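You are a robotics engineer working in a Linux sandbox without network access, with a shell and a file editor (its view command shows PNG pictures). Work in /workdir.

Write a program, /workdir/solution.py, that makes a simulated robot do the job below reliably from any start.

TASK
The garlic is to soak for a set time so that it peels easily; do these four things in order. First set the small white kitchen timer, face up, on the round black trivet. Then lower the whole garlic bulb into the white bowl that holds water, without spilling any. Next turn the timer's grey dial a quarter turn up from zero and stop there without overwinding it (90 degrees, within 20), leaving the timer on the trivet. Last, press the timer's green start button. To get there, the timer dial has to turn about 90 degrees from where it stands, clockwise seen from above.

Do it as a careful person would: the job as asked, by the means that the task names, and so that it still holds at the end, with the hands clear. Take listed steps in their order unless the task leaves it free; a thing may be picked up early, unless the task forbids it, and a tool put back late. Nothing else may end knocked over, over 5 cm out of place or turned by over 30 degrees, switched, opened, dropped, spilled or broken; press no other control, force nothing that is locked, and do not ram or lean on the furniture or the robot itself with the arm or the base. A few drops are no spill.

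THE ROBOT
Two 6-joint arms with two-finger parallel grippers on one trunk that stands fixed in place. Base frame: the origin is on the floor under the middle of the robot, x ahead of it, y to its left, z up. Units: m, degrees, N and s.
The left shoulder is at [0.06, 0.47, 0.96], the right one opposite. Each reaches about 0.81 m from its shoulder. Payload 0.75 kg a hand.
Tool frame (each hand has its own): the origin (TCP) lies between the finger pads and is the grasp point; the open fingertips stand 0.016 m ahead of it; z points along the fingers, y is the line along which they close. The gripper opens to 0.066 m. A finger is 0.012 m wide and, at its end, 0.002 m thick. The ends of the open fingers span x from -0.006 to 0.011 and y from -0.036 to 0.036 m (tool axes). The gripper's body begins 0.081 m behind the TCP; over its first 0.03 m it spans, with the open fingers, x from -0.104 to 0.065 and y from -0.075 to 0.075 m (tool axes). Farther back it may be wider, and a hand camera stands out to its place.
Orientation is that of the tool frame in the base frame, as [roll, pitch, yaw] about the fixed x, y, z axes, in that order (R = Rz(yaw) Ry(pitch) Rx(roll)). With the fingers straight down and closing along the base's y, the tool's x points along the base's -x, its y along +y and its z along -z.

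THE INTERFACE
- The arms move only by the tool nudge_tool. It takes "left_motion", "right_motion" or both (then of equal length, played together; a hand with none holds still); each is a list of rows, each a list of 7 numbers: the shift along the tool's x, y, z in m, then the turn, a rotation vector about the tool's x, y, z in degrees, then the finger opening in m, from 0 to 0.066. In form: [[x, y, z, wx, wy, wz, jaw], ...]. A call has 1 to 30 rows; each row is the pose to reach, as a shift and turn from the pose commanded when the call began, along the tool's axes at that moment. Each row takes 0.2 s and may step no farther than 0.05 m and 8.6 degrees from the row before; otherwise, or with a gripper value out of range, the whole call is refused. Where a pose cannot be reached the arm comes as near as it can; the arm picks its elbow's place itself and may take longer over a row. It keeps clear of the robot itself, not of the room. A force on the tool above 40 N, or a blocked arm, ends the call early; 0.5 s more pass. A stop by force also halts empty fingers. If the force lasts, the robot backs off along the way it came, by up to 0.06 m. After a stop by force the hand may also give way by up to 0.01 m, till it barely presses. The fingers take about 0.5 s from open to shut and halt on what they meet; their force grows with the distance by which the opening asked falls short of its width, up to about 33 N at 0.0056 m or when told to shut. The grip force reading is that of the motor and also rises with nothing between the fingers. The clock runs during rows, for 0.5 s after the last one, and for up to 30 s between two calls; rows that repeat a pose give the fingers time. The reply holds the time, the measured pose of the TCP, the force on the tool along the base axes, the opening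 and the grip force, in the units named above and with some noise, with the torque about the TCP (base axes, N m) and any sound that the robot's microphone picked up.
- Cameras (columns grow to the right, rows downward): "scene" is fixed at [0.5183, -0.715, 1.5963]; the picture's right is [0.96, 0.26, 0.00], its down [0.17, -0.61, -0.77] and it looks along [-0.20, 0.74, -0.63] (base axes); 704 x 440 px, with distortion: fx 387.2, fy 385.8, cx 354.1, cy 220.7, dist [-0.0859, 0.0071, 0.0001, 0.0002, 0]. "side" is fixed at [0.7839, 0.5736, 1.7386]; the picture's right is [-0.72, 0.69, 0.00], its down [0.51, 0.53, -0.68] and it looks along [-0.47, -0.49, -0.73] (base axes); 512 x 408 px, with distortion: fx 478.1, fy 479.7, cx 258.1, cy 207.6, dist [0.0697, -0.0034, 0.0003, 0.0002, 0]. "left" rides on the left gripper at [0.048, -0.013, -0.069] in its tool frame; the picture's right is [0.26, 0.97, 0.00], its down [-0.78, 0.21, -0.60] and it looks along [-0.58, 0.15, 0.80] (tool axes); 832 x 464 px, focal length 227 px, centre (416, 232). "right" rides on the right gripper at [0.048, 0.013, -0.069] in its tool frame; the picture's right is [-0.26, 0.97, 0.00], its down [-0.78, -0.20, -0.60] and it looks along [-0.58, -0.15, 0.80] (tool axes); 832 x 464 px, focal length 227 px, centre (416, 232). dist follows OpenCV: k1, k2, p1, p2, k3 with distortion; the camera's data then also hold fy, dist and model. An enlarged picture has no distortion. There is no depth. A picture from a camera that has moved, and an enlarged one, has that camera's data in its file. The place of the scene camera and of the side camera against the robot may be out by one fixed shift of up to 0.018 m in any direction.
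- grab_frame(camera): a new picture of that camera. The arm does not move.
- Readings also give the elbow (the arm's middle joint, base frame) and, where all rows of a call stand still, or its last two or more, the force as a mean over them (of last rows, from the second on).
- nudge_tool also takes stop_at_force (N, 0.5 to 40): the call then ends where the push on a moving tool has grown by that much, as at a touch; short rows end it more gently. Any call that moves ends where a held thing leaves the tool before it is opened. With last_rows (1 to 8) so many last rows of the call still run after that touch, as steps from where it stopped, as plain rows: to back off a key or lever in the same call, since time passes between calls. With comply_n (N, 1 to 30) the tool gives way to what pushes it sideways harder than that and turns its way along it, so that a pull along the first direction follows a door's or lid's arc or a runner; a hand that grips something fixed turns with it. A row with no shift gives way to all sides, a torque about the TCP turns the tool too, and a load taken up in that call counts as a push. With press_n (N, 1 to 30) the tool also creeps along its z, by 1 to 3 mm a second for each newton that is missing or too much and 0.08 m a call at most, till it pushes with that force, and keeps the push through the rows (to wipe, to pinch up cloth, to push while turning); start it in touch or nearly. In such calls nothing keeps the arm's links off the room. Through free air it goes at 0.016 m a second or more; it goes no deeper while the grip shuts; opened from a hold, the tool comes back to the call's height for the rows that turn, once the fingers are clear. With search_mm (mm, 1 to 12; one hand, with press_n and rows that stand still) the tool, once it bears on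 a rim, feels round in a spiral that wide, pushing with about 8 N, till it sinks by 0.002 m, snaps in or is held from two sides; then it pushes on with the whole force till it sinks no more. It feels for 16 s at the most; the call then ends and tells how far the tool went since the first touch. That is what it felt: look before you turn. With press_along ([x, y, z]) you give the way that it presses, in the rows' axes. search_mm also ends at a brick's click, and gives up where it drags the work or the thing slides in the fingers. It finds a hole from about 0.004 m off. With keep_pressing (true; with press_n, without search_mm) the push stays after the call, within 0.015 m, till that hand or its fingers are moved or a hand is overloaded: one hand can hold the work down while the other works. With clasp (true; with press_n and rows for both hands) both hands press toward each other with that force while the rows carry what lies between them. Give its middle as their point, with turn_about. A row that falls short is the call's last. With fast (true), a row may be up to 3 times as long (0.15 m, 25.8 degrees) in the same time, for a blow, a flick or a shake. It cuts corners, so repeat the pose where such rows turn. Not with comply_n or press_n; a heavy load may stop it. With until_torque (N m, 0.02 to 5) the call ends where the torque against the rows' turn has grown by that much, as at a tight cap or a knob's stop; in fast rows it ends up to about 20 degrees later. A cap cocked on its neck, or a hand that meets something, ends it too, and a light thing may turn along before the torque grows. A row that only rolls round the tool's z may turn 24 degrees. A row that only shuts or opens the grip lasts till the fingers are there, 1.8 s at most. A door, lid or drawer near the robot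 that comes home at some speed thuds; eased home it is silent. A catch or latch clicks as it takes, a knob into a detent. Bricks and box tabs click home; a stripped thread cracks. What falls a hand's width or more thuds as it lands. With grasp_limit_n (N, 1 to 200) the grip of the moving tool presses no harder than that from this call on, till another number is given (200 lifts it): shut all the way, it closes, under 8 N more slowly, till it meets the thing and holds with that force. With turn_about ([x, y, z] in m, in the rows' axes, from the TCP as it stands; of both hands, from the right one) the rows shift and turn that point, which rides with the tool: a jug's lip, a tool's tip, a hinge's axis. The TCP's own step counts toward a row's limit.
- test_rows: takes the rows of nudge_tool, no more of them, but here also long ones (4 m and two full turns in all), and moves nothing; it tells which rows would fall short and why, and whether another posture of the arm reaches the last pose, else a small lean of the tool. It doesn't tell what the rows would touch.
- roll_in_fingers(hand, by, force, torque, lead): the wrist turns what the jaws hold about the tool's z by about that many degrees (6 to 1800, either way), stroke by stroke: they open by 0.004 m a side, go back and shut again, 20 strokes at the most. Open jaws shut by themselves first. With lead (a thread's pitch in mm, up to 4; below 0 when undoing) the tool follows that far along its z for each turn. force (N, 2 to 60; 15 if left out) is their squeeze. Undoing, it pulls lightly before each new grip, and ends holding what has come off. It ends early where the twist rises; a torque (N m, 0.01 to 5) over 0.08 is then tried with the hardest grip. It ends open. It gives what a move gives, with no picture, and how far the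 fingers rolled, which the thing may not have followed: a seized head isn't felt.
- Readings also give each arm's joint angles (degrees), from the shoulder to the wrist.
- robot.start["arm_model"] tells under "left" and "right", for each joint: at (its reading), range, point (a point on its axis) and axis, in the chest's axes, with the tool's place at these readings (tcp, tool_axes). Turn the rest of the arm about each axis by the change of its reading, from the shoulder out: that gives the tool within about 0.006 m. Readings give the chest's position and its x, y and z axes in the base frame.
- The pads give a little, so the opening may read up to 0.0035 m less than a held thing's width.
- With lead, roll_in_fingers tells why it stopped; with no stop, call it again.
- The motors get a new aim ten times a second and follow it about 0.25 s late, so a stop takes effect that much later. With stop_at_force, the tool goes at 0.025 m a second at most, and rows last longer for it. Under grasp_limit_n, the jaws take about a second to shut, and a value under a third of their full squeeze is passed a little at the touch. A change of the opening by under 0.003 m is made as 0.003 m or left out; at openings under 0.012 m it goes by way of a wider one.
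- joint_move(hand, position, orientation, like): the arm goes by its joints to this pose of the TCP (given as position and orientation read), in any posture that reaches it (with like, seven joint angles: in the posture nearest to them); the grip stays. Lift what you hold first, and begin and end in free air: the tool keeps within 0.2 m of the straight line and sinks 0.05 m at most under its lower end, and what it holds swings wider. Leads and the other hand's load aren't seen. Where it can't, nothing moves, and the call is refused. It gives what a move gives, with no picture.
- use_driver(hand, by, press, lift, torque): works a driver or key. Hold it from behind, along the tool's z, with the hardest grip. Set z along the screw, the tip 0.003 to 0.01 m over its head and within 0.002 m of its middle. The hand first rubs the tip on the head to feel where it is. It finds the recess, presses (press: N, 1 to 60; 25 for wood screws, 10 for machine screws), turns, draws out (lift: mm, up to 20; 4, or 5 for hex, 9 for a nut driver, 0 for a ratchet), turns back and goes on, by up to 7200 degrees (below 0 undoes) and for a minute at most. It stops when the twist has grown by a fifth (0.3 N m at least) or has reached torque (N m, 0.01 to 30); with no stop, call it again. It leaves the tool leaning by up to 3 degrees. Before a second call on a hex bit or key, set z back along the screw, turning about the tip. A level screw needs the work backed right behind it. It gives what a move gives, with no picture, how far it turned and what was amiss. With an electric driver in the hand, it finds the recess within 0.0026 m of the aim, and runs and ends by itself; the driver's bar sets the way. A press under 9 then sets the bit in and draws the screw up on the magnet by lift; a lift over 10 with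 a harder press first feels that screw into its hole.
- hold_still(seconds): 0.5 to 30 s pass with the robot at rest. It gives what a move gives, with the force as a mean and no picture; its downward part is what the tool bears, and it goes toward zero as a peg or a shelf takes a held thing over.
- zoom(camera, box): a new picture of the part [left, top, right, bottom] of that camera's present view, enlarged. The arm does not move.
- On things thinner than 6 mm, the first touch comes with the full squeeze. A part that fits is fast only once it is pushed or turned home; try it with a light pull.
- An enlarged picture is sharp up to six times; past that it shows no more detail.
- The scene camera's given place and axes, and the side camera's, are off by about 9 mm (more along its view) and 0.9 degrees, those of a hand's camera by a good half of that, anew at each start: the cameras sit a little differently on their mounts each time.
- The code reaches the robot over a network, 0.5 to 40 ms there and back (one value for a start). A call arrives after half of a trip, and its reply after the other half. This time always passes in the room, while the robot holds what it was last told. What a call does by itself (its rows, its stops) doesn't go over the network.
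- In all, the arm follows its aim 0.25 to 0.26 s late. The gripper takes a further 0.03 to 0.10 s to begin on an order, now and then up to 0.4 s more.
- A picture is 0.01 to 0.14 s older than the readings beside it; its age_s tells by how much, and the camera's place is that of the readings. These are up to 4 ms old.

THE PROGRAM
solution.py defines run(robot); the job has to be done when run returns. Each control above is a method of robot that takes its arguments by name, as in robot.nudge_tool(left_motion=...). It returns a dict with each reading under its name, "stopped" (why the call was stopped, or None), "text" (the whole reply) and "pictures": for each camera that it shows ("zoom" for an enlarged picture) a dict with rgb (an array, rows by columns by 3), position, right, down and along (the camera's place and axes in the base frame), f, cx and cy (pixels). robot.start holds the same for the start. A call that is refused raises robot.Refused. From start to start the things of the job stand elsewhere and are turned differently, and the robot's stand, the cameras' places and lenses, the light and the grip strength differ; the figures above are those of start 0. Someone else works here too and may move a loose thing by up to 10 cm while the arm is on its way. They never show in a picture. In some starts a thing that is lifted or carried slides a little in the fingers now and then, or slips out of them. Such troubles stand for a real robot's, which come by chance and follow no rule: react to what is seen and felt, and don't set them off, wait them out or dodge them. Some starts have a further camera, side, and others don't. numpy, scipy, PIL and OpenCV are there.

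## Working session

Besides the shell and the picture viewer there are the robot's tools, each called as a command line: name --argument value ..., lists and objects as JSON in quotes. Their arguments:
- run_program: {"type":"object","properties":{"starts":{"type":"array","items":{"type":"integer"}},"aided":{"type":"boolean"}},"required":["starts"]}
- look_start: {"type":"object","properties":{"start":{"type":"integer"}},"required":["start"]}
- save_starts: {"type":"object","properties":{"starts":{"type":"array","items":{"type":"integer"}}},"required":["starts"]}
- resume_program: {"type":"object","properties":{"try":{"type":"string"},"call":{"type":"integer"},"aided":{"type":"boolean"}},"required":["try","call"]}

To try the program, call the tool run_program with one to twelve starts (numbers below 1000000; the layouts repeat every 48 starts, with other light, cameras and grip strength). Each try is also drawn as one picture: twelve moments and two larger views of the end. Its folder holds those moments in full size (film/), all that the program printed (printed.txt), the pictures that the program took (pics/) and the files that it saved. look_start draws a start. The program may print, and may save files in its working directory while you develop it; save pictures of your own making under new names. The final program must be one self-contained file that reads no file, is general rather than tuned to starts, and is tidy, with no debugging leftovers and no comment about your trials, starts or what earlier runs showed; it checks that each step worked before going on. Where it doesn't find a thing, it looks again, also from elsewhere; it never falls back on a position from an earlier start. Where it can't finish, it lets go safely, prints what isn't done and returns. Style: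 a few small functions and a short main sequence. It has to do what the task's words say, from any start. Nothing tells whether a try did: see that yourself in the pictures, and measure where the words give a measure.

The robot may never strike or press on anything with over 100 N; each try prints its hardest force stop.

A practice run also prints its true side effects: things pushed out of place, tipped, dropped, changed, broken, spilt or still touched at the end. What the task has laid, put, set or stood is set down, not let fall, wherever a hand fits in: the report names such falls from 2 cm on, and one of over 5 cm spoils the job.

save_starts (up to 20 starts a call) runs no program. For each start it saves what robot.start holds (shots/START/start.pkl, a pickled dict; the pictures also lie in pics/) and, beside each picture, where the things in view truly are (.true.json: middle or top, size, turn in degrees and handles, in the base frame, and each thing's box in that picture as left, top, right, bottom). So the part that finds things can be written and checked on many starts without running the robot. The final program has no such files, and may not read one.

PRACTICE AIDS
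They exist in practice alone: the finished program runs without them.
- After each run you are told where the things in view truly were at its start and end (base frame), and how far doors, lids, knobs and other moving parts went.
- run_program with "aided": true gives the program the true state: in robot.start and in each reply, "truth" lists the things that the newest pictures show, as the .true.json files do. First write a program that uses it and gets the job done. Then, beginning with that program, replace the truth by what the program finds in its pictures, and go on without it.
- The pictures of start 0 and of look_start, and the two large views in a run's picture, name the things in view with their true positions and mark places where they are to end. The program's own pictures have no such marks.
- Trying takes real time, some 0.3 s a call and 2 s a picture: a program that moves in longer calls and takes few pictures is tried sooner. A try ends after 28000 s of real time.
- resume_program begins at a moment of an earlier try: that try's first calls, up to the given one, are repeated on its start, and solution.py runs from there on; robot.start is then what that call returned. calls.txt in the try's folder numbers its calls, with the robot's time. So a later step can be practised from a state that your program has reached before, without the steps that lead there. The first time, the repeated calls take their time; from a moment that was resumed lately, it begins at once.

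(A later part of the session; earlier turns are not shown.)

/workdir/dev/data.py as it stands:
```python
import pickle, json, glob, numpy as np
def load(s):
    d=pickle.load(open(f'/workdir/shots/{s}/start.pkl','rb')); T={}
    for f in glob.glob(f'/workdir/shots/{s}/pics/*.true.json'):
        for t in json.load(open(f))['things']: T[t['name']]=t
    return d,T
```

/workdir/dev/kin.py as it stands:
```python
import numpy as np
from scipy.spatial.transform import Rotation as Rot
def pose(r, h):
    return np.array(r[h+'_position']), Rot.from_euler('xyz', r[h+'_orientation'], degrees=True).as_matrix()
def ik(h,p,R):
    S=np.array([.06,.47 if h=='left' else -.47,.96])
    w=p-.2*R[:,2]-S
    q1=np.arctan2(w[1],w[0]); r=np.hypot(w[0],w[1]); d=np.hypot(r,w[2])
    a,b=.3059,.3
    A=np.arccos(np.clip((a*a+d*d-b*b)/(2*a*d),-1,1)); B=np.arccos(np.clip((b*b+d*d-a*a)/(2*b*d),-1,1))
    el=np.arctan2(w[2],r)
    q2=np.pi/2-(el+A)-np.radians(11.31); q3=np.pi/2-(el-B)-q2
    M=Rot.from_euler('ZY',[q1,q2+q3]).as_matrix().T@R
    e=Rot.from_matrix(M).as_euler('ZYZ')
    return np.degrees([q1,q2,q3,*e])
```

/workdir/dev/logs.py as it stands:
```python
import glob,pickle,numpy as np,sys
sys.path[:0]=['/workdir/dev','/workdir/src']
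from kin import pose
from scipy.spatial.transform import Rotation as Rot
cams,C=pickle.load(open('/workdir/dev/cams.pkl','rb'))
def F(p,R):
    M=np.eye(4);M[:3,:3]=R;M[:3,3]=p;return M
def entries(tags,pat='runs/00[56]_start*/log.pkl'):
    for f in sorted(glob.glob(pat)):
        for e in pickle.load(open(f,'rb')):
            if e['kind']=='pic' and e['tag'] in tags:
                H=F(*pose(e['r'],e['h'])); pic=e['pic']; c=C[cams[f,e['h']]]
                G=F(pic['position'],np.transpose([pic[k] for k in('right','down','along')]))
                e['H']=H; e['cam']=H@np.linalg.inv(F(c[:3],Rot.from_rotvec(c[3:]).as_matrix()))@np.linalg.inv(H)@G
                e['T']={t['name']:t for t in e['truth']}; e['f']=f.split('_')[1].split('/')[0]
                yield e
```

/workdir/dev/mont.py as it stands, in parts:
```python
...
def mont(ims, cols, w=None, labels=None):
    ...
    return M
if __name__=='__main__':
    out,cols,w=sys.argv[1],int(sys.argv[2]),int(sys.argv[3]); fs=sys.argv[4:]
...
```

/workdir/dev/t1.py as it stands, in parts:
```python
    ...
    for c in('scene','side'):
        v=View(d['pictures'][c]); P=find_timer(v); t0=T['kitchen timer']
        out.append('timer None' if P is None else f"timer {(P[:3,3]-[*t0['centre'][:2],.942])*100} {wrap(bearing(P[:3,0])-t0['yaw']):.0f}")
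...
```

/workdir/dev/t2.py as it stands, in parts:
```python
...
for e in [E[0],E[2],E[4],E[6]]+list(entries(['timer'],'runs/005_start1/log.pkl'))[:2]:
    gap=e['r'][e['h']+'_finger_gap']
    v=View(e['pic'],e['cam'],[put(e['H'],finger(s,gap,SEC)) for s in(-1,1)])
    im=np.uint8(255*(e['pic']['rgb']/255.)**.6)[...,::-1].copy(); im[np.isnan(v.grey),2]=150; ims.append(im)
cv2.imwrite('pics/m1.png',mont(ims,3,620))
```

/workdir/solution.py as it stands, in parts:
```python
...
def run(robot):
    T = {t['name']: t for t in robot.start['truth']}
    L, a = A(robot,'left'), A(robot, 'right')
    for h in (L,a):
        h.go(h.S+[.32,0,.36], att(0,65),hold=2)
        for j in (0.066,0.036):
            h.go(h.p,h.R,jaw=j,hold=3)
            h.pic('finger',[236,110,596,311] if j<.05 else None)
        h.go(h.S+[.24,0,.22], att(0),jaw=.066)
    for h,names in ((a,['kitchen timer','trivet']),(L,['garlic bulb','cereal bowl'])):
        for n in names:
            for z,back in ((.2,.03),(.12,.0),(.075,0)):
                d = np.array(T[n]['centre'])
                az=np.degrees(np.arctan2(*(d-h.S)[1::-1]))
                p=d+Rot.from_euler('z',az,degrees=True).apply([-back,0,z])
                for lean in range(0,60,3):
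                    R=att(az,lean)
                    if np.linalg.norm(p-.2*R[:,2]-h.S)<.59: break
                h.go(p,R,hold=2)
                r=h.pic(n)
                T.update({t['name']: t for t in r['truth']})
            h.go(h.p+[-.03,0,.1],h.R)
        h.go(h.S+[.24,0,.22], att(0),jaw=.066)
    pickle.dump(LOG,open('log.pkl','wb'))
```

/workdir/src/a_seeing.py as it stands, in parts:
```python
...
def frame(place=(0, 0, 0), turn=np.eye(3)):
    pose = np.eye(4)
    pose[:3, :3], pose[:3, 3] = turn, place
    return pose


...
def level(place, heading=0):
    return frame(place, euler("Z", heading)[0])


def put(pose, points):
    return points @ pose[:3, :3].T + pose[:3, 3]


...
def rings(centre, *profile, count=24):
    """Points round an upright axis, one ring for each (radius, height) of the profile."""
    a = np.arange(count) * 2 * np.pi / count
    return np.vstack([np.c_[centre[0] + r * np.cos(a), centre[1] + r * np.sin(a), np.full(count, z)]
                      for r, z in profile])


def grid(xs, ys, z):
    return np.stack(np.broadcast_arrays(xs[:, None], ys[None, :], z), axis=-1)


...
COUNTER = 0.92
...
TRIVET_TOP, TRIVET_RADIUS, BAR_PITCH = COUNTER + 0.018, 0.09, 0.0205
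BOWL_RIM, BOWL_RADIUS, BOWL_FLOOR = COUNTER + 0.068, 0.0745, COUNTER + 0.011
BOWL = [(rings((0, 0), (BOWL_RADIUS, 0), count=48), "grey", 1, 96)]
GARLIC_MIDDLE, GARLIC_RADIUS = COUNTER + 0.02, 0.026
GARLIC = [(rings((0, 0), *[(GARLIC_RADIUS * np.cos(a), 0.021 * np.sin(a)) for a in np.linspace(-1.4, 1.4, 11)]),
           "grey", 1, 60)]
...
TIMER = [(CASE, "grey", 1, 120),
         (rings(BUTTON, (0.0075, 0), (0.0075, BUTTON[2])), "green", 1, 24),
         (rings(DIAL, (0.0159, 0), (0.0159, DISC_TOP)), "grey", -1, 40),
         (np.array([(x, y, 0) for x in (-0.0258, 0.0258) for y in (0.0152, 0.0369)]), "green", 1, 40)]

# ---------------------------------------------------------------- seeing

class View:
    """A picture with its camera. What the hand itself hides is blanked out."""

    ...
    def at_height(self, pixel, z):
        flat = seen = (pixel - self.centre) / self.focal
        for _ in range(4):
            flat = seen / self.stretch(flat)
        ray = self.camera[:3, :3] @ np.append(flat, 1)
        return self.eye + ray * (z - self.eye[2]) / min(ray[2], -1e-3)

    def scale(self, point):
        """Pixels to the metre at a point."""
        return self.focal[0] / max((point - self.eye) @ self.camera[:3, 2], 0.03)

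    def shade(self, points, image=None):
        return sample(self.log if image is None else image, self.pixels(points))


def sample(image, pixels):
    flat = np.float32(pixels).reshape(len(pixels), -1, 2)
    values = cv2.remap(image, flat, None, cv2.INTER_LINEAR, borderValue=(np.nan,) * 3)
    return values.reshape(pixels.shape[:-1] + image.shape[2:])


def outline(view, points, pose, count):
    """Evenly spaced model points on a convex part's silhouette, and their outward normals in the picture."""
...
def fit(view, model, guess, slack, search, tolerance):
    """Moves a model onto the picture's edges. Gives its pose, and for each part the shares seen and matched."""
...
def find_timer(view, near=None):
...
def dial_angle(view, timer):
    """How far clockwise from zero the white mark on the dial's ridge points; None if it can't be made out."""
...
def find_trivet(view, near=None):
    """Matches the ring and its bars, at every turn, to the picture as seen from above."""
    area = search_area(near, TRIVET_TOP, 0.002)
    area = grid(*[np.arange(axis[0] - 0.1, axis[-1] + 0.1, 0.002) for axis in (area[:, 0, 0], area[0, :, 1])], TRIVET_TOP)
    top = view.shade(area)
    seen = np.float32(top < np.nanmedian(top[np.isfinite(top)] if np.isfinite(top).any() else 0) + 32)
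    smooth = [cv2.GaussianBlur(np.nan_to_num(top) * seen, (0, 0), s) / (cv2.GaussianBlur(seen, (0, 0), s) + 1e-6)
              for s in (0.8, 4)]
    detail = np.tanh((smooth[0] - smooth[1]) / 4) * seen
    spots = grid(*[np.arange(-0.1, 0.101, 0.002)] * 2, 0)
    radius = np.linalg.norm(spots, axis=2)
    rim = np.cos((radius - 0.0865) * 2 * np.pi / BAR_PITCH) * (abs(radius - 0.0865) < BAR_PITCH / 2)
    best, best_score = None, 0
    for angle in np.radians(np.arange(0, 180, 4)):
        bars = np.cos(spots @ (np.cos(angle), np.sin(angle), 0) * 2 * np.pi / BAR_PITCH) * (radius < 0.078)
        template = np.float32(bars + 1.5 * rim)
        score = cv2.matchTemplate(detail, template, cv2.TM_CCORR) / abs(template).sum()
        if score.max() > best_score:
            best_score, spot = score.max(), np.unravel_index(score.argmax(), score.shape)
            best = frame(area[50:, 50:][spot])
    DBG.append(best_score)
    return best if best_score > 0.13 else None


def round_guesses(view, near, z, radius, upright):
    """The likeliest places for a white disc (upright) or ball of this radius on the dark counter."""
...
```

```bash
cd /workdir; cat > dev/t3.py <<'EOF'
import sys,time,itertools; sys.path.insert(0,'dev')
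from logs import *; from mont import mont; import cv2
import a_seeing as S; from a_seeing import *
np.set_printoptions(precision=1,suppress=True,linewidth=200)
def finger(side,gap,sections):
    return np.array([(x, side*(gap/2+y), z) for z,xs,ys in sections for x in xs for y in ys])
SEC=[(0.016,(-0.0013,0.0086),(-0.0001,0.0016)),(-0.012,(-0.0111,0.014),(0.0026,0.0143))]
for e in entries(['finger']):
    gap=e['r'][e['h']+'_finger_gap']
    if gap<.03 or e['pic']['f']<300: continue
    t=time.time()
    v=View(e['pic']); M=[(finger(s,gap,SEC),'log',-1,60) for s in(-1,1)]
    R=[fit(v,M,e['H']@frame(d),[.01]*3+[.005]*3,.008,.0004) for d in itertools.product((-.009,0,.009),repeat=3)]
    P,seen,m=max(R,key=lambda r:r[2].sum())
    X=np.linalg.inv(e['H'])@P
    k=[k for k in cams if k[0].endswith(e['f']+'/log.pkl') and k[1]==e['h']][0]
    n=sum(np.linalg.norm((r[0]-P)[:3,3])<.001 for r in R)
    print(e['f'],e['h'],round(gap,3),X[:3,3]*1000,Rotation.from_matrix(X[:3,:3]).as_rotvec(degrees=True),m*100,n,'next',round(max([r[2].mean() for r in R if np.linalg.norm((r[0]-P)[:3,3])>.002]+[0]),2),round(time.time()-t,1))
    C[cams[k]]=[*X[:3,3],*Rotation.from_matrix(X[:3,:3]).as_rotvec()]
pickle.dump((cams,C),open('dev/cams.pkl','wb'))
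EOF
python3 dev/t3.py
cat > dev/t4.py <<'EOF'
import sys,time,itertools; sys.path.insert(0,'dev')
from logs import *; from kin import ik
import a_seeing as S; from a_seeing import *
np.set_printoptions(precision=1,suppress=True,linewidth=200)
def finger(side,gap,sections):
    return np.array([(x, side*(gap/2+y), z) for z,xs,ys in sections for x in xs for y in ys])
SEC=[(0.016,(-0.0013,0.0086),(-0.0001,0.0016)),(-0.012,(-0.0111,0.014),(0.0026,0.0143)),(-0.045,(-0.026,0.023),(0.003,0.034)),(-0.08,(-0.06,0.023),(0.0,0.075))]
for e in entries(['timer','kitchen timer']):
    if 'kitchen timer' not in e['T']: continue
    gap=e['r'][e['h']+'_finger_gap']
    v=View(e['pic'],e['cam'],[put(e['H'],finger(s,gap,SEC)) for s in(-1,1)])
    P=find_timer(v); t=e['T']['kitchen timer']; H=e['H']
    if P is None: print(e['f'],'None'); continue
    P2,seen,m=fit(v,TIMER,P,[.015]*3+[.08]*3,.004,.0012)
    E=level([*t['centre'][:2],.942],t['yaw'])@np.linalg.inv(P); Ht=E@H
    q=ik('right',H[:3,3],H[:3,:3]); qo=ik('right',H[:3,3]+.2*(Ht-H)[:3,2],Ht[:3,:3])
    print(e['f'],'q',q.round(0),'dp',(Ht-H)[:3,3]*1000,'w',Rotation.from_matrix(E[:3,:3]).as_rotvec(degrees=True),'dq',(qo-q)[3:],'dial',np.round(dial_angle(v,P) or 999,1),(seen*m*10).round().astype(int))
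EOF
python3 dev/t4.py
```

```text
start1 left 0.066 [-0.6  0.1 -2.1] [ 0.1 -0.4  0.2] [60. 65.] 9 next 0.59 0.4
start1 left 0.04 [-0.5 -0.1 -1.9] [ 0.  -0.4  0.3] [61.7 63.3] 12 next 0.52 0.4
start1 right 0.066 [-1.3 -4.4 -0.3] [ 0.1  0.3 -0.1] [68.3 61.7] 8 next 0.56 0.5
start1 right 0.04 [-1.5 -4.4 -0.5] [ 0.1  0.3 -0.2] [65.  63.3] 6 next 0.56 0.4
start2 left 0.066 [ 1.5  0.6 -0.9] [ 0.3  0.4 -0.1] [60.  66.7] 9 next 0.57 0.4
start2 left 0.04 [ 1.4  0.6 -1.3] [ 0.3  0.2 -0.1] [60.  63.3] 8 next 0.51 0.4
start2 right 0.066 [-3.3  1.6  1.8] [-0.2  0.   0.6] [65. 60.] 12 next 0.58 0.4
start2 right 0.04 [-3.3  1.5  1.7] [-0.2  0.1  0.5] [65.  61.7] 9 next 0.39 0.4
start5 left 0.066 [-4.8 -1.1  0.4] [ 0.1 -0.   0.6] [66.7 66.7] 8 next 0.59 0.4
start5 left 0.04 [-4.6 -1.2  0. ] [0.  0.  0.5] [65. 65.] 8 next 0.54 0.4
start5 right 0.066 [ 3.8  2.5 -0.6] [-0.2  0.1  0. ] [66.7 61.7] 10 next 0.62 0.4
start5 right 0.04 [ 3.8  2.5 -0.6] [-0.2  0.1  0. ] [63.3 60. ] 10 next 0.54 0.4
start9 left 0.066 [ 5.4 -0.1 -4.9] [-0.   0.1  0.4] [65.  66.7] 9 next 0.62 0.4
start9 left 0.04 [ 5.2 -0.2 -5.1] [-0.1 -0.   0.4] [58.3 63.3] 6 next 0.52 0.4
start9 right 0.066 [ 5.8  4.5 -5.1] [-0.2 -0.2  0.2] [65.  69.4] 9 next 0.4 0.4
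start9 right 0.04 [ 5.8  4.3 -4.7] [-0.1 -0.2  0.2] [65. 60.] 7 next 0.51 0.4
start10 left 0.036 [ 2.2 -3.1 -1.6] [-0.  -0.3  0.3] [60.  63.3] 7 next 0.53 0.5
start10 right 0.036 [ 9.  -3.5  2.3] [-0.2  0.  -0.6] [63.3 56.7] 3 next 0.52 0.4
start17 left 0.036 [-2.8  0.8  4.2] [ 0.4 -0.3  0.2] [60. 65.] 5 next 0.56 0.6
start17 right 0.036 [15.3  3.6 -8.9] [ 0.1 -0.1 -0. ] [63.3 58.3] 5 next 0.36 0.5
start24 left 0.036 [-0.1  4.2 -3.4] [-0.1  0.  -0.3] [60.  63.3] 12 next 0.55 0.5
start24 right 0.036 [ 7.1 -5.4 -0.1] [0.2 0.1 0.7] [65.  41.7] 11 next 0.36 0.5
start29 left 0.036 [-4.5 -1.6  3.3] [ 0.3 -0.   0.1] [60.  63.3] 7 next 0.53 0.4
start29 right 0.036 [-6.9  2.7  2.4] [-0.3 -0.2 -0.1] [63.3 61.7] 8 next 0.52 0.5
start3 left 0.036 [5.  0.9 3.5] [-0.1 -0.5  0.1] [56.7 61.7] 6 next 0.55 0.4
start3 right 0.036 [-2.3 -6.2  1.3] [0.4 0.3 0.1] [65.  58.3] 11 next 0.36 0.4
start33 left 0.036 [ 1.2 -2.9 -1. ] [ 0.1 -0.1  0.3] [60.  63.3] 8 next 0.52 0.4
start33 right 0.036 [-0.4  7.5 -0.9] [-0.1 -0.3 -0.5] [63.3 61.7] 9 next 0.48 0.5
start4 left 0.036 [-2.   3.1 -4.3] [-0.1  0.   0.1] [61.7 65. ] 10 next 0.55 0.4
start4 right 0.036 [ 4.   4.4 -3.2] [ 0.1  0.2 -0.2] [63.3 58.3] 8 next 0.52 0.4
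start6 left 0.036 [-2.4 -0.5  4.4] [0.2 0.3 0.2] [60.  63.3] 5 next 0.53 0.4
start6 right 0.036 [ 5.9 -1.2 -2.5] [-0.4 -0.5 -0.1] [63.3 56.7] 8 next 0.51 0.5
start1 q [ 52.  24.  55.  -1. 101.   0.] dp [-1.9  3.8  1. ] w [ 1.8 -0.4 -3.8] dq [ 0.8 -1.6  3.9] dial -0.1 [ 9 10 10  9]
start1 q [52. 24. 70. -0. 88.  0.] dp [  9.4 -11.4   0.6] w [ 1.5 -0.7 -5.1] dq [ 0.4 -1.6  5.1] dial -1.3 [ 8 10  9  6]
start1 q [44. 21. 76. -1. 85. -0.] dp [-1.1  3.5  1.1] w [ 2.  -1.  -4.2] dq [ 0.8 -2.   4.1] dial 2.1 [ 9 10  9  6]
start1 q [ 43.  21.  77.  -1.  83. -60.] dp [-0.9  3.9  1.5] w [ 1.7 -0.8 -4.3] dq [ 0.8 -1.7  4.2] dial -2.0 [ 9 10  9  9]
start1 q [43. 21. 78. -0. 83. 60.] dp [-1.5  4.   1.1] w [ 1.3 -1.2 -4.2] dq [ 0.2 -1.8  4.2] dial 1.8 [ 8  8  9 10]
start1 q [ 44.   3. 103.  -1.  50.   0.] dp [-1.   3.4  2.9] w [ 2.7  0.2 -3.9] dq [ 0.4 -1.7  4.2] dial 1.5 [ 9 10  9  7]
start1 q [ 29.   5. 103.  35.  58. -75.] dp [1.  1.2 2.1] w [ 1.4  1.  -4.4] dq [ 1.  -1.9  3.7] dial -6.0 [ 9 10  7 10]
start1 q [ 59.   4. 104. -36.  58.  76.] dp [-3.8  4.8  0.7] w [ 3.5 -0.1 -3. ] dq [ 0.3 -1.1  4.3] dial -1.6 [10 10  9  9]
start1 q [ 44.  -6. 121.  -1.  26.   1.] dp [-1.2  2.1  4.2] w [ 3.6  1.  -3.4] dq [ 0.6 -1.7  4.2] dial 199.9 [10 10  8  9]
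start2 q [48. 11. 74. -0. 95.  0.] dp [-2.5  1.5  1.4] w [ 2.   0.8 -0.3] dq [ 1.9 -1.   0.5] dial 0.5 [10  9 10 10]
start2 q [48. 12. 86. -0. 82.  0.] dp [-2.8  2.1  1.7] w [ 2.2  0.5 -0.6] dq [ 1.9 -1.3  0.3] dial 0.4 [8 8 9 8]
start2 q [48. 12. 86. -0. 82.  0.] dp [-2.8  2.1  1.6] w [ 2.2  0.5 -0.6] dq [ 1.8 -1.4  0.3] dial 0.5 [8 9 9 8]
start2 q [ 48.  12.  88.  -0.  80. -60.] dp [-2.4  2.9  1.6] w [ 2.2  1.2 -0.6] dq [ 2.4 -0.8  0.2] dial -0.3 [ 9 10  9  7]
start2 q [48. 12. 88. -0. 80. 60.] dp [-3.2  2.1  1.4] w [ 1.9  0.5 -0.6] dq [ 1.6 -1.1  0.3] dial 0.5 [ 9 10  9  4]
start2 q [ 48.  -3. 111.  -1.  49.   1.] dp [-1.3  1.9  2.4] w [ 2.1  0.6 -0.8] dq [ 1.9 -1.2  0.2] dial 999 [ 9 10  7  8]
start2 q [ 32.  -2. 112.  36.  58. -78.] dp [0.5 2.2 3.7] w [ 2.1  0.2 -1.1] dq [ 2.3 -0.9 -0.3] dial 999 [ 9 10  8  4]
start2 q [ 65.  -2. 112. -37.  58.  78.] dp [-3.3  0.9 -0.3] w [ 1.7  0.9 -0.7] dq [ 1.2 -0.8  1. ] dial 0.7 [ 9 10  8  8]
start2 q [ 48. -14. 128.  -1.  25.   1.] dp [-0.3  0.8  3.2] w [ 2.   0.7 -0.8] dq [ 2.  -1.  -0.1] dial -17.5 [10  6  6 10]
start5 q [19. 33. 58. -1. 65.  0.] dp [ 0.3 -1.4 -2.7] w [-1.4  0.7  2.7] dq [ 0.1  1.1 -3. ] dial 1.4 [ 9 10  8  9]
start5 q [  9.  35.  58.  29.  69. -62.] dp [-0.7  0.3 -1.9] w [-0.7 -0.7  3. ] dq [ 0.1  0.9 -3. ] dial -9.4 [ 9 10  8 10]
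start5 q [ 30.  35.  58. -31.  69.  62.] dp [ 1.7 -3.  -2.3] w [-2.2  1.9  1.7] dq [-0.   1.5 -3. ] dial -0.2 [10 10 10 10]
start5 q [20. 22. 85. -1. 34.  1.] dp [ 1.4 -1.3 -4.1] w [-2.2  0.6  2.2] dq [-0.1  1.3 -2.8] dial -6.1 [ 8 10  6  7]
start9 q [ 18.  34.  39.  -1. 108.   0.] dp [ 0.1  0.6 -0.9] w [ 1.5 -0.   3.9] dq [ 1.5 -0.5 -3.4] dial -0.4 [ 9 10 10 10]
start9 q [18. 33. 58. -1. 92.  0.] dp [-0.9  0.4 -0.6] w [ 2.1 -0.4  3.7] dq [ 1.7 -1.  -3.7] dial -1.3 [ 8 10  9  8]
start9 q [18. 32. 58. -1. 92.  0.] dp [-0.8  0.4 -0.6] w [ 2.  -0.4  3.7] dq [ 1.7 -1.  -3.7] dial -0.9 [ 8 10  9  9]
start9 q [ 18.  32.  60.  -1.  90. -60.] dp [-1.2  0.4  0.1] w [ 2.1 -0.4  3.6] dq [ 1.7 -1.  -3.7] dial -0.1 [6 6 8 9]
start9 q [18. 32. 60. -1. 90. 60.] dp [-0.7  0.9 -0.4] w [ 1.8 -0.6  3.6] dq [ 1.4 -1.1 -3.7] dial -1.4 [ 9 10  9  8]
start9 q [18. 13. 92. -1. 53.  1.] dp [-0.8 -0.2  1.8] w [ 0.3 -1.5  3.2] dq [ 1.4 -1.6 -3.8] dial -4.0 [ 6 10  8  7]
start9 q [  5.  13.  92.  33.  60. -71.] dp [ 0.1 -1.9  2. ] w [ 0.2 -3.1  2.2] dq [ 1.4 -1.4 -4. ] dial 282.8 [5 9 9 6]
start9 q [ 31.  13.  92. -35.  60.  72.] dp [-1.6  1.  -1.1] w [-0.5  1.1  3.3] dq [ 1.1 -0.8 -3.8] dial -6.7 [ 8 10  7  7]
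start9 q [ 18.   3. 111.  -2.  26.   1.] dp [-0.8 -1.1  2.4] w [-0.9 -1.8  2.5] dq [ 1.2 -1.5 -3.8] dial -4.8 [ 6 10  8  9]
start10 q [25. 29. 37.  1. 86.  0.] dp [ 1.5 -3.2 -5.2] w [-0.2  2.1 -0.4] dq [0.4 2.  0.7] dial -0.2 [ 7 10  9 10]
start10 q [25. 35. 42.  1. 79.  0.] dp [ 1.5 -3.4 -4.3] w [-0.3  2.  -0.5] dq [0.4 1.9 0.7] dial 0.2 [ 6 10  8 10]
start10 q [25. 39. 42.  1. 80. -0.] dp [ 1.6 -3.4 -2.9] w [-0.6  2.  -0.6] dq [0.1 2.  0.7] dial -1.0 [ 8 10 10 10]
start17 q [ 48.  22.  46.  -1. 113.   0.] dp [ 2.1  1.2 -0.3] w [-0.7 -1.1  3.9] dq [-1.4 -0.3 -4.4] dial -0.5 [10 10 10 10]
start17 q [48. 24. 58. -0. 98.  0.] dp [ 1.9  1.7 -0.4] w [-1.  -1.   4.4] dq [-1.4 -0.  -4.6] dial -0.8 [10 10 10 10]
start17 q [48. 24. 68. -0. 89.  0.] dp [ 1.   1.6 -0. ] w [-1.1 -1.3  4.7] dq [-1.7 -0.2 -4.7] dial -1.6 [ 9 10 10 10]
start24 q [ 34.   2.  73.   1. 104.  -0.] dp [ 0.  -0.5  4. ] w [0.7 2.3 0.3] dq [1.9 1.5 0.2] dial -0.8 [10 10 10 10]
start24 q [35.  7. 82.  1. 90.  0.] dp [-0.9 -0.7  3.9] w [ 0.7  2.3 -0.1] dq [1.9 1.5 0.2] dial -1.1 [10 10 10 10]
start24 q [35.  7. 90.  1. 82.  0.] dp [-2.1 -1.2  4.1] w [ 0.7  1.9 -0.3] dq [1.7 1.2 0.1] dial -1.5 [10 10  9 10]
start29 q [ 28.   2.  74.   0. 104.  -0.] dp [-4.9  5.4  1. ] w [5.4 0.3 3.5] dq [ 5.1 -2.2 -2.3] dial 0.4 [10 10 10  8]
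start29 q [28.  6. 83.  0. 90. -0.] dp [-4.5  4.5  1.7] w [5.8 0.3 2.3] dq [ 5.3 -2.3 -2.4] dial -0.1 [10 10 10 10]
start29 q [28.  6. 91.  0. 82. -0.] dp [-4.7  4.9  2. ] w [5.8 0.1 1.6] dq [ 5.3 -2.5 -2.4] dial 0.3 [10  9 10 10]
start3 q [ 22.   8.  66.   1. 106.  -0.] dp [-0.7  1.6 -1.2] w [ 2.4  0.3 -1.9] dq [ 2.4 -0.7  2.6] dial 0.6 [10 10 10 10]
start3 q [22. 12. 76.  1. 92. -0.] dp [-0.7  0.  -1.1] w [ 2.9  0.3 -2.4] dq [ 2.8 -0.9  2.5] dial -0.5 [10 10  9  6]
start3 q [22. 12. 84.  1. 84. -0.] dp [-1.3  1.2 -1.1] w [ 2.2 -0.  -2.8] dq [ 2.  -0.9  2.6] dial 0.6 [10 10  9 10]
start33 q [19. 24. 42.  1. 98. -0.] dp [-0.3 -2.3 -2.7] w [ 0.7  1.7 -2.6] dq [0.5 1.3 2.9] dial 1.0 [10 10 10 10]
start33 q [19. 34. 42.  1. 95.  0.] dp [ 0.1 -2.1 -1.3] w [ 0.3  1.9 -2.8] dq [0.5 1.7 2.9] dial -0.4 [10 10  9 10]
start33 q [19. 38. 43.  1. 96.  0.] dp [-0.4 -1.8 -0.1] w [-0.1  1.7 -2.8] dq [0.4 1.5 2.9] dial -1.4 [10 10  9 10]
start4 q [ 15.  15.  57.   1. 108.   0.] dp [ 0.8  2.4 -0.9] w [ 1.5 -0.9  4. ] dq [ 1.3 -1.2 -3.7] dial -1.3 [10 10 10 10]
start4 q [16. 18. 67.  1. 95.  0.] dp [-0.5  2.6 -1.1] w [ 1.5 -1.2  3.7] dq [ 1.2 -1.4 -3.6] dial -0.9 [10 10 10  9]
start4 q [16. 18. 75.  1. 87. -0.] dp [-1.1  2.4 -1. ] w [ 1.4 -1.5  3.5] dq [ 1.  -1.7 -3.6] dial -1.1 [10 10  9 10]
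start6 q [17. 28. 41.  1. 81.  0.] dp [-0.1 -1.8 -3.8] w [0.7 1.7 0.6] dq [ 1.3  1.4 -0.1] dial -0.5 [ 6 10  9  7]
start6 q [17. 34. 44.  1. 74. -0.] dp [-0.3 -3.6 -3.1] w [1.1 1.6 0.4] dq [ 1.6  1.2 -0.1] dial -1.6 [ 6 10  9  7]
start6 q [18. 39. 43.  1. 77.  0.] dp [ 0.8 -3.7 -2.3] w [1.2 1.8 0.8] dq [ 1.9  1.4 -0.6] dial -5.3 [ 8 10  7  6]
```

```bash
cd /workdir; python3 dev/fric.py 2>&1 | head -6
python3 - <<'EOF'
s=open('src/a_seeing.py').read()
s=s.replace("    DBG.append(best_score)\n    return best if best_score > 0.13 else None","    DBG.append(best_score)\n    return best if best_score > 0.2 else None")
s=s.replace('''

# ---------------------------------------------------------------- seeing
''','''
# A finger, from its tip back, as cross-sections: z, and the spans in x and y. The hand's frame lies between the tips.
FINGER = [(0, (-0.0049, 0.005), (-0.0001, 0.0016)), (-0.028, (-0.0147, 0.0104), (0.0026, 0.0143)),
          (-0.061, (-0.03, 0.02), (0.003, 0.034)), (-0.096, (-0.064, 0.02), (0, 0.075))]
TIP = frame((0.0036, 0, 0.016))


def fingers(gap, sections=FINGER):
    return [np.array([(x, side * (gap / 2 + y), z) for z, xs, ys in sections for x in xs for y in ys])
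            for side in (-1, 1)]


# ---------------------------------------------------------------- seeing
''')
s+='''

def find_fingers(view, hand, gap):
    """Where the hand appears to be, going by its dark fingertips against a light background."""
    model = [(points, "log", -1, 60) for points in fingers(gap, FINGER[:2])]
    points, normals = map(np.vstack, zip(*[outline(view, part[0], hand, 40) for part in model]))
    steps = np.arange(-0.021, 0.0211, 0.0015)
    shifts = np.reshape([grid(steps, steps, z) for z in steps], (-1, 1, 3))
    pixels = view.pixels(put(hand, points + shifts))
    contrast = sample(view.log, pixels + 3 * normals) - sample(view.log, pixels - 3 * normals)
    guess = hand @ frame(shifts[np.nansum(np.tanh(contrast / 20), axis=1).argmax(), 0])
    pose, _, matched = fit(view, model, guess, [0.005] * 6, 0.0025, 0.0006)
    DBG.append(matched)
    return pose if matched.min() > 0.53 else None
'''
open('src/a_seeing.py','w').write(s)
EOF
cat > dev/t3.py <<'EOF'
import sys,time,itertools; sys.path.insert(0,'dev')
from logs import *; from mont import mont; import cv2
import a_seeing as S; from a_seeing import *
S.DBG=[]
np.set_printoptions(precision=1,suppress=True,linewidth=200)
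for e in entries(['finger']):
    gap=e['r'][e['h']+'_finger_gap']
    if gap<.05: continue
    t=time.time()
    P=find_fingers(View(e['pic']),e['H']@TIP,gap)
    if P is None: print(e['f'],e['h'],'None',S.DBG[-1]*100); continue
    X=np.linalg.inv(e['H'])@P@np.linalg.inv(TIP)
    k=[k for k in cams if k[0].endswith(e['f']+'/log.pkl') and k[1]==e['h']][0]
    print(e['f'],e['h'],(X[:3,3]-C[cams[k]][:3])*1000,S.DBG[-1]*100,round(time.time()-t,1))
    C[cams[k]]=[*X[:3,3],*Rotation.from_matrix(X[:3,:3]).as_rotvec()]
pickle.dump((cams,C),open('dev/cams.pkl','wb'))
EOF
python3 dev/t3.py
cat > dev/t5.py <<'EOF'
import sys,time; sys.path.insert(0,'dev')
from logs import *; from data import load
import a_seeing as S; from a_seeing import *
S.DBG=[]
np.set_printoptions(precision=1,suppress=True,linewidth=200)
def hv(e):
    return View(e['pic'],e['cam'],[put(e['H']@TIP,p) for p in fingers(e['r'][e['h']+'_finger_gap'])])
for e in entries(['garlic bulb']):
    v=hv(e); t=np.array(e['T']['garlic bulb']['centre']); 
    g=round_guesses(v,None,GARLIC_MIDDLE,GARLIC_RADIUS,False)[0]
    P,s,m=fit(v,GARLIC,g,[.03]*3+[1e-3]*3,.012,.004)
    print(e['f'],(P[:3,3]-[*t[:2],GARLIC_MIDDLE])*1000,s*100,m*100,'dist ratio',round(np.linalg.norm(P[:3,3]-v.eye)/np.linalg.norm([*t[:2],GARLIC_MIDDLE]-v.eye),3))
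for e in entries(['cereal bowl']):
    v=hv(e); t=np.array(e['T']['cereal bowl']['centre']); 
    g=round_guesses(v,None,BOWL_RIM,BOWL_RADIUS,True)
    if not g: print('none'); continue
    P,s,m=fit(v,BOWL,g[0],[.03]*3+[.03]*3,.015,.002)
    r=np.arange(.0,.075,.004); c=v.shade(np.array([put(P,rings((0,0),(x,-.03))) for x in r]),v.rgb); c=np.nanmedian((c[...,2]-c[...,0])/c.mean(-1),axis=1)
    print(e['f'],(P[:3,3]-[*t[:2],BOWL_RIM])*1000,s*100,m*100,'ratio',round(np.linalg.norm(P[:3,3]-v.eye)/np.linalg.norm([*t[:2],BOWL_RIM]-v.eye),3),((c-c[-3])*100).round().astype(int)[6:])
EOF
python3 dev/t5.py 2>&1 | grep -v Warn
```

```text
0 69 [ 0.09 -0.   -0.  ] off -0.06 0.48 res 0.27
1 129 [-0.5  -0.79  3.44] off -0.78 0.26 res 0.33
2 111 [ 18.83 -64.53   0.58] off 0.72 1.46 res 1.43
3 17 [-0.27  0.    0.  ] off -0.11 0.32 res 0.17
4 128 [-0.26  4.57  7.92] off -0.76 1.45 res 1.34
5 56 [-0.22  0.   -0.  ] off -0.03 0.57 res 0.34
start1 left [-0.   0.1 -0.2] [60. 65.] 0.3
start1 right [0.2 0.  0.2] [68.3 60. ] 0.2
start2 left [ 0.  -0.1  0.4] [60.  66.7] 0.2
start2 right [-0.1  0.1  0.2] [65. 60.] 0.2
start5 left [-0.2  0.1  0.3] [66.7 66.7] 0.2
start5 right [-0.  -0.1 -0. ] [66.7 61.7] 0.2
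start9 left [0.2 0.2 0.2] [63.3 66.7] 0.2
start9 right [-0.   0.1 -0.4] [65.  69.4] 0.2
start10 left [ 0.1 -0.6 -0.5] [61.7 66.7] 0.3
start10 right [ 0.3 -0.  -0.7] [63.3 60. ] 0.2
start17 left [-0.2 -0.   0.2] [63.3 65. ] 0.2
start17 right [-0.4 -0.2  0.1] [65. 60.] 0.2
start24 left [-0.   0.  -0.1] [63.3 66.7] 0.2
start24 right [-1.3 -1.7  3.9] [63.3 61.7] 0.2
start29 left [-0.1  0.3  0. ] [63.3 65. ] 0.2
start29 right [-0.  0. -0.] [66.7 63.3] 0.3
start3 left [-0.1  0.  -0. ] [60.  63.3] 0.2
start3 right [ 0.3  0.1 -0.5] [68.3 61.7] 0.2
start33 left [ 0.5  0.2 -0.3] [63.3 65. ] 0.2
start33 right [ 0.1  0.1 -0.4] [65.  61.7] 0.2
start4 left [-0.   0.  -0.3] [63.3 68.3] 0.2
start4 right [-0.1 -0.4 -0.2] [66.7 61.7] 0.2
start6 left [-0.1 -0.  -0.2] [61.7 65. ] 0.2
start6 right [ 0.1  0.1 -0.3] [66.7 60. ] 0.2
start10 [-9.8 13.6 11. ] [100.] [93.3] dist ratio 0.945
start10 [-5.  10.6  8.6] [100.] [95.] dist ratio 0.946
start10 [-3.1  9.3  6.6] [100.] [96.7] dist ratio 0.948
start17 [-2.3 14.7 15.9] [100.] [96.7] dist ratio 0.944
start17 [-1.1 10.   9.8] [100.] [96.7] dist ratio 0.953
start17 [-1.4  7.3  6.9] [100.] [95.] dist ratio 0.958
start24 [ 9.6 -1.1 17. ] [100.] [96.7] dist ratio 0.952
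start24 [ 6.3 -3.   9.9] [100.] [95.] dist ratio 0.963
start24 [ 2.7 -3.2  6.7] [100.] [96.7] dist ratio 0.969
start29 [-6.9  5.1 13.6] [100.] [93.3] dist ratio 0.943
start29 [-5.3  3.1  8.8] [100.] [93.3] dist ratio 0.947
start29 [-5.1  2.7  6.5] [100.] [96.7] dist ratio 0.949
start3 [-4.3 -2.1 14.1] [100.] [96.7] dist ratio 0.95
start3 [-2.6 -2.2  9.1] [100.] [95.] dist ratio 0.955
start3 [-3.  -1.4  5.2] [100.] [95.] dist ratio 0.961
start33 [-8.3 13.2 14.8] [100.] [100.] dist ratio 0.937
start33 [-5.2 10.   9.9] [100.] [98.3] dist ratio 0.943
start33 [-3.8  8.8  6.5] [100.] [96.7] dist ratio 0.948
start4 [97.8 -3.3 58.1] [100.] [58.3] dist ratio 1.096
start4 [ 98.9 -34.7 -16.4] [100.] [65.] dist ratio 1.58
start4 [135.2 -19.7   6.8] [100.] [46.7] dist ratio 1.957
start6 [-15.5  -1.4  15.1] [76.7] [95.7] dist ratio 0.932
start6 [-11.2  -0.    9.9] [100.] [91.7] dist ratio 0.935
start6 [-9.4  1.2  6.9] [100.] [93.3] dist ratio 0.938
start10 [-5.1  2.7 -1.7] [72.9] [100.] ratio 0.997 [7 7 7 7 6 6 6 6 9 6 0 0 1]
start10 [-2.4  2.1 -0.3] [46.9] [100.] ratio 0.994 [ 7  6  6  6  6  6  6  7 10  2  0  1  0]
start10 [236.7 -36.6  -5.9] [100.] [93.8] ratio 3.331 [ 2  2  2  2  1  0  0  0  0  0  0 -1 -1]
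start17 [-5.8 11.9  2.2] [100.] [100.] ratio 0.991 [7 6 7 6 6 6 5 6 9 5 0 0 0]
start17 [-4.2  8.   1.2] [88.5] [100.] ratio 0.993 [ 7  7  7  6  6  6  5  6 10  4  0  0 -1]
start17 [-3.2  5.5  0.7] [68.8] [100.] ratio 0.995 [ 8  8  7  7  7  7  6  7 11  3  0  0  0]
start24 [10.4  3.5  1.6] [95.8] [100.] ratio 1.006 [ 5  5  5  4  4  4  4  4  7  5  0 -1  0]
start24 [ 6.1  1.6 -0.3] [88.5] [100.] ratio 1.012 [ 6  6  6  5  5  5  4  5  8  5  0 -1  0]
start24 [ 2.9  0.  -0.9] [67.7] [100.] ratio 1.016 [ 6  5  5  4  5  4  4  5  7  4  0 -1 -2]
start29 [-1.9  0.6  1.1] [91.7] [100.] ratio 0.991 [ 7  7  7  7  7  6  6  7 10  5  0  0  0]
start29 [-1.2 -0.2  0.4] [53.1] [100.] ratio 0.994 [ 7  6  6  6  6  6  6  6 10  2  0  0  0]
start29 [225.5 -60.3   2.8] [84.4] [97.5] ratio 3.562 [3 2 2 1 2 2 2 1 1 1 0 0 0]
start3 [ 0.5 -1.9  1.5] [91.7] [100.] ratio 0.995 [ 7  6  6  6  6  5  5  6  8  6  0 -1  0]
start3 [-1.5 -2.1  0.7] [75.] [100.] ratio 0.994 [ 7  6  6  6  6  6  5  5  9  5  0  0 -1]
start3 [-1.9 -1.2  0.3] [53.1] [100.] ratio 0.993 [ 6  6  6  6  6  6  6  6  9  3  0 -1 -1]
start33 [-6.5  5.3  0.6] [99.] [100.] ratio 0.989 [ 7  7  7  7  6  6  6  6  9  6  0 -1  0]
start33 [-4.4  4.3  0.7] [70.8] [100.] ratio 0.989 [7 7 7 6 6 6 6 7 9 5 0 0 0]
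start33 [-3.   3.7  0.5] [52.1] [100.] ratio 0.986 [ 6  6  6  6  6  6  6  7 10  3  0  0 -1]
start4 [-2.9 -0.   2. ] [96.9] [100.] ratio 0.988 [ 8  8  8  7  7  7  6  7 10  5  0  0  0]
start4 [-1.6 -0.7  1.2] [81.2] [100.] ratio 0.99 [ 8  7  7  7  7  6  6  7 10  3  0  0 -1]
start4 [-1.5 -0.4  0.8] [53.1] [100.] ratio 0.987 [ 7  7  7  7  7  7  6  7 11  2  0  0  0]
start6 [-4.1 -3.1  1. ] [50.] [100.] ratio 0.987 [4 4 4 3 3 3 3 4 8 2 0 1 0]
start6 [-2.7 -0.3  0.8] [41.7] [100.] ratio 0.984 [ 5  5  5  4  4  4  4  5 10  0  0  0 -1]
start6 [-1.8  2.   0.6] [37.5] [100.] ratio 0.98 [ 8  8  7  7  7  6  6  7 10  2  0  0  0]
```

```bash
cd /workdir; python3 - <<'EOF'
s=open('src/a_seeing.py').read()
s=s.replace("GARLIC_MIDDLE, GARLIC_RADIUS = COUNTER + 0.02, 0.026","GARLIC_MIDDLE, GARLIC_RADIUS = COUNTER + 0.02, 0.0273").replace("0.021 * np.sin(a)","0.0215 * np.sin(a)")
s=s.replace("BOWL_RIM, BOWL_RADIUS, BOWL_FLOOR = COUNTER + 0.068, 0.0745","BOWL_RIM, BOWL_RADIUS, BOWL_FLOOR = COUNTER + 0.068, 0.075")
open('src/a_seeing.py','w').write(s)
EOF
cat > dev/t5.py <<'EOF'
import sys,time,warnings; sys.path.insert(0,'dev'); warnings.simplefilter('ignore')
from logs import *; from data import load; from mont import mont
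import a_seeing as S; from a_seeing import *
S.DBG=[]
np.set_printoptions(precision=2,suppress=True,linewidth=200)
def hv(e):
    return View(e['pic'],e['cam'],[put(e['H']@TIP,p) for p in fingers(e['r'][e['h']+'_finger_gap'])])
def views():
    for s in range(36):
        d,T=load(s)
        for c in('scene','side'): yield f'{s}{c}',View(d['pictures'][c]),T,d['pictures'][c]['rgb']
    for e in entries(['garlic bulb','cereal bowl','trivet']):
        yield e['f']+e['tag'][0],hv(e),e['T'],e['pic']['rgb']
if __name__=='__main__':
    ims=[];lab=[]; tp=[];fp=[]; cr={True:[],False:[]}
    for n,v,T,rgb in views():
        t=np.array(T['garlic bulb']['centre']) if 'garlic bulb' in T else np.zeros(3); hit=False
        for g in round_guesses(v,None,GARLIC_MIDDLE,GARLIC_RADIUS,False):
            P,s,m=fit(v,GARLIC,g,[.01,.01,.002]+[1e-3]*3,.012,.004)
            q=v.at_height(v.pixels(P[:3,3]),GARLIC_MIDDLE); ok=bool(np.linalg.norm(q[:2]-t[:2])<.05); hit|=ok
            size=np.linalg.norm(q-v.eye)/np.linalg.norm(P[:3,3]-v.eye)
            b=v.camera[:3,:3].copy(); d=P[:3,3]-v.eye; d/=np.linalg.norm(d); u=np.cross(d,(1,0,0));u/=np.linalg.norm(u); F=frame(P[:3,3],np.c_[u,np.cross(d,u),d])
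            a=v.shade(put(F,rings((0,0),(.018,0)))); o=v.shade(put(F,rings((0,0),(.036,0))))
            con=np.nanpercentile(a-o,[15,50])
            cr[ok].append((n,round(float(s[0]),2),round(float(m[0]),2),round(float(size),2),con.round(),v.pixels(P[:3,3]),v.scale(P[:3,3]),rgb))
        if not hit and n[-1] not in 'ct': print('miss',n); ims.append(rgb[...,::-1]); lab.append(n)
    for ok in(True,False):
        L=sorted(cr[ok],key=lambda r:r[4][0]*(1 if ok else -1))[:24]
        print(ok,len(cr[ok])); [print('  ',r[:5]) for r in L]
        cr[ok]=[cv2.resize(cv2.getRectSubPix(r[7],(int(r[6]*.13),)*2,tuple(map(float,r[5]))),(110,110))[...,::-1] for r in L]
    cv2.imwrite('pics/m2.png',mont(cr[True]+cr[False],12,110))
    if ims: cv2.imwrite('pics/m1.png',mont(ims[:6],3,500,lab))
EOF
python3 dev/t5.py
```

```text
miss 21scene
miss 33side
miss start4g
miss start4g
True 119
   ('31scene', 1.0, 0.62, 1.0, array([-9., 45.]))
   ('start4g', 1.0, 0.47, 1.01, array([-6.,  3.]))
   ('4side', 1.0, 0.43, 1.0, array([-2., 22.]))
   ('26side', 1.0, 0.65, 1.0, array([-1., 50.]))
   ('start24g', 1.0, 0.17, 0.99, array([2., 9.]))
   ('start33g', 1.0, 0.97, 1.0, array([10., 37.]))
   ('27side', 1.0, 0.98, 1.0, array([11., 38.]))
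   ('start33g', 1.0, 0.98, 1.0, array([11., 40.]))
   ('start24c', 1.0, 0.88, 0.95, array([14., 39.]))
   ('start6t', 0.75, 0.58, 0.97, array([14., 21.]))
   ('start24c', 1.0, 0.93, 0.97, array([15., 34.]))
   ('start33c', 1.0, 0.93, 1.01, array([18., 34.]))
   ('6side', 1.0, 0.97, 1.0, array([19., 40.]))
   ('start17t', 1.0, 0.45, 0.95, array([19., 35.]))
   ('start33c', 1.0, 0.88, 1.01, array([19., 31.]))
   ('14scene', 1.0, 0.98, 1.0, array([20., 33.]))
   ('start10t', 0.92, 0.31, 0.97, array([20., 40.]))
   ('start24c', 1.0, 0.97, 0.99, array([20., 33.]))
   ('1side', 1.0, 1.0, 1.0, array([21., 38.]))
   ('33scene', 1.0, 0.9, 1.0, array([21., 39.]))
   ('start33c', 1.0, 0.95, 1.01, array([21., 37.]))
   ('4side', 1.0, 0.47, 1.0, array([23., 34.]))
   ('27scene', 1.0, 0.97, 1.0, array([23., 37.]))
   ('3scene', 1.0, 0.95, 1.0, array([24., 36.]))
False 601
   ('start6g', 0.77, 0.54, 0.99, array([54., 62.]))
   ('start6c', 0.42, 0.88, 1.0, array([54., 65.]))
   ('start3g', 0.48, 0.83, 1.0, array([53., 59.]))
   ('9side', 0.67, 0.75, 1.0, array([44., 52.]))
   ('start17t', 0.65, 0.77, 1.0, array([35., 45.]))
   ('4side', 1.0, 0.45, 1.0, array([34., 46.]))
   ('start17g', 1.0, 0.33, 1.01, array([32., 44.]))
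   ('start24t', 0.55, 0.48, 1.0, array([32., 43.]))
   ('start3t', 0.4, 0.92, 1.01, array([31., 35.]))
   ('start33t', 0.57, 0.41, 1.01, array([30., 38.]))
   ('start4t', 0.48, 0.55, 1.0, array([28., 63.]))
   ('start33t', 0.5, 0.8, 1.02, array([27., 35.]))
   ('16scene', 1.0, 0.53, 1.0, array([25., 46.]))
   ('32scene', 1.0, 0.38, 1.0, array([22., 41.]))
   ('34scene', 1.0, 0.55, 1.0, array([22., 31.]))
   ('8scene', 1.0, 0.5, 1.0, array([21., 32.]))
   ('21scene', 1.0, 0.68, 1.0, array([21., 43.]))
   ('22scene', 1.0, 0.62, 1.0, array([21., 46.]))
   ('9scene', 1.0, 0.37, 1.0, array([20., 41.]))
   ('16scene', 0.85, 0.76, 1.0, array([20., 44.]))
   ('19scene', 1.0, 0.37, 1.0, array([20., 43.]))
   ('start29t', 0.57, 0.41, 1.01, array([20., 31.]))
   ('start3c', 1.0, 0.45, 1.0, array([19., 54.]))
   ('10scene', 1.0, 0.42, 1.0, array([18., 38.]))
```

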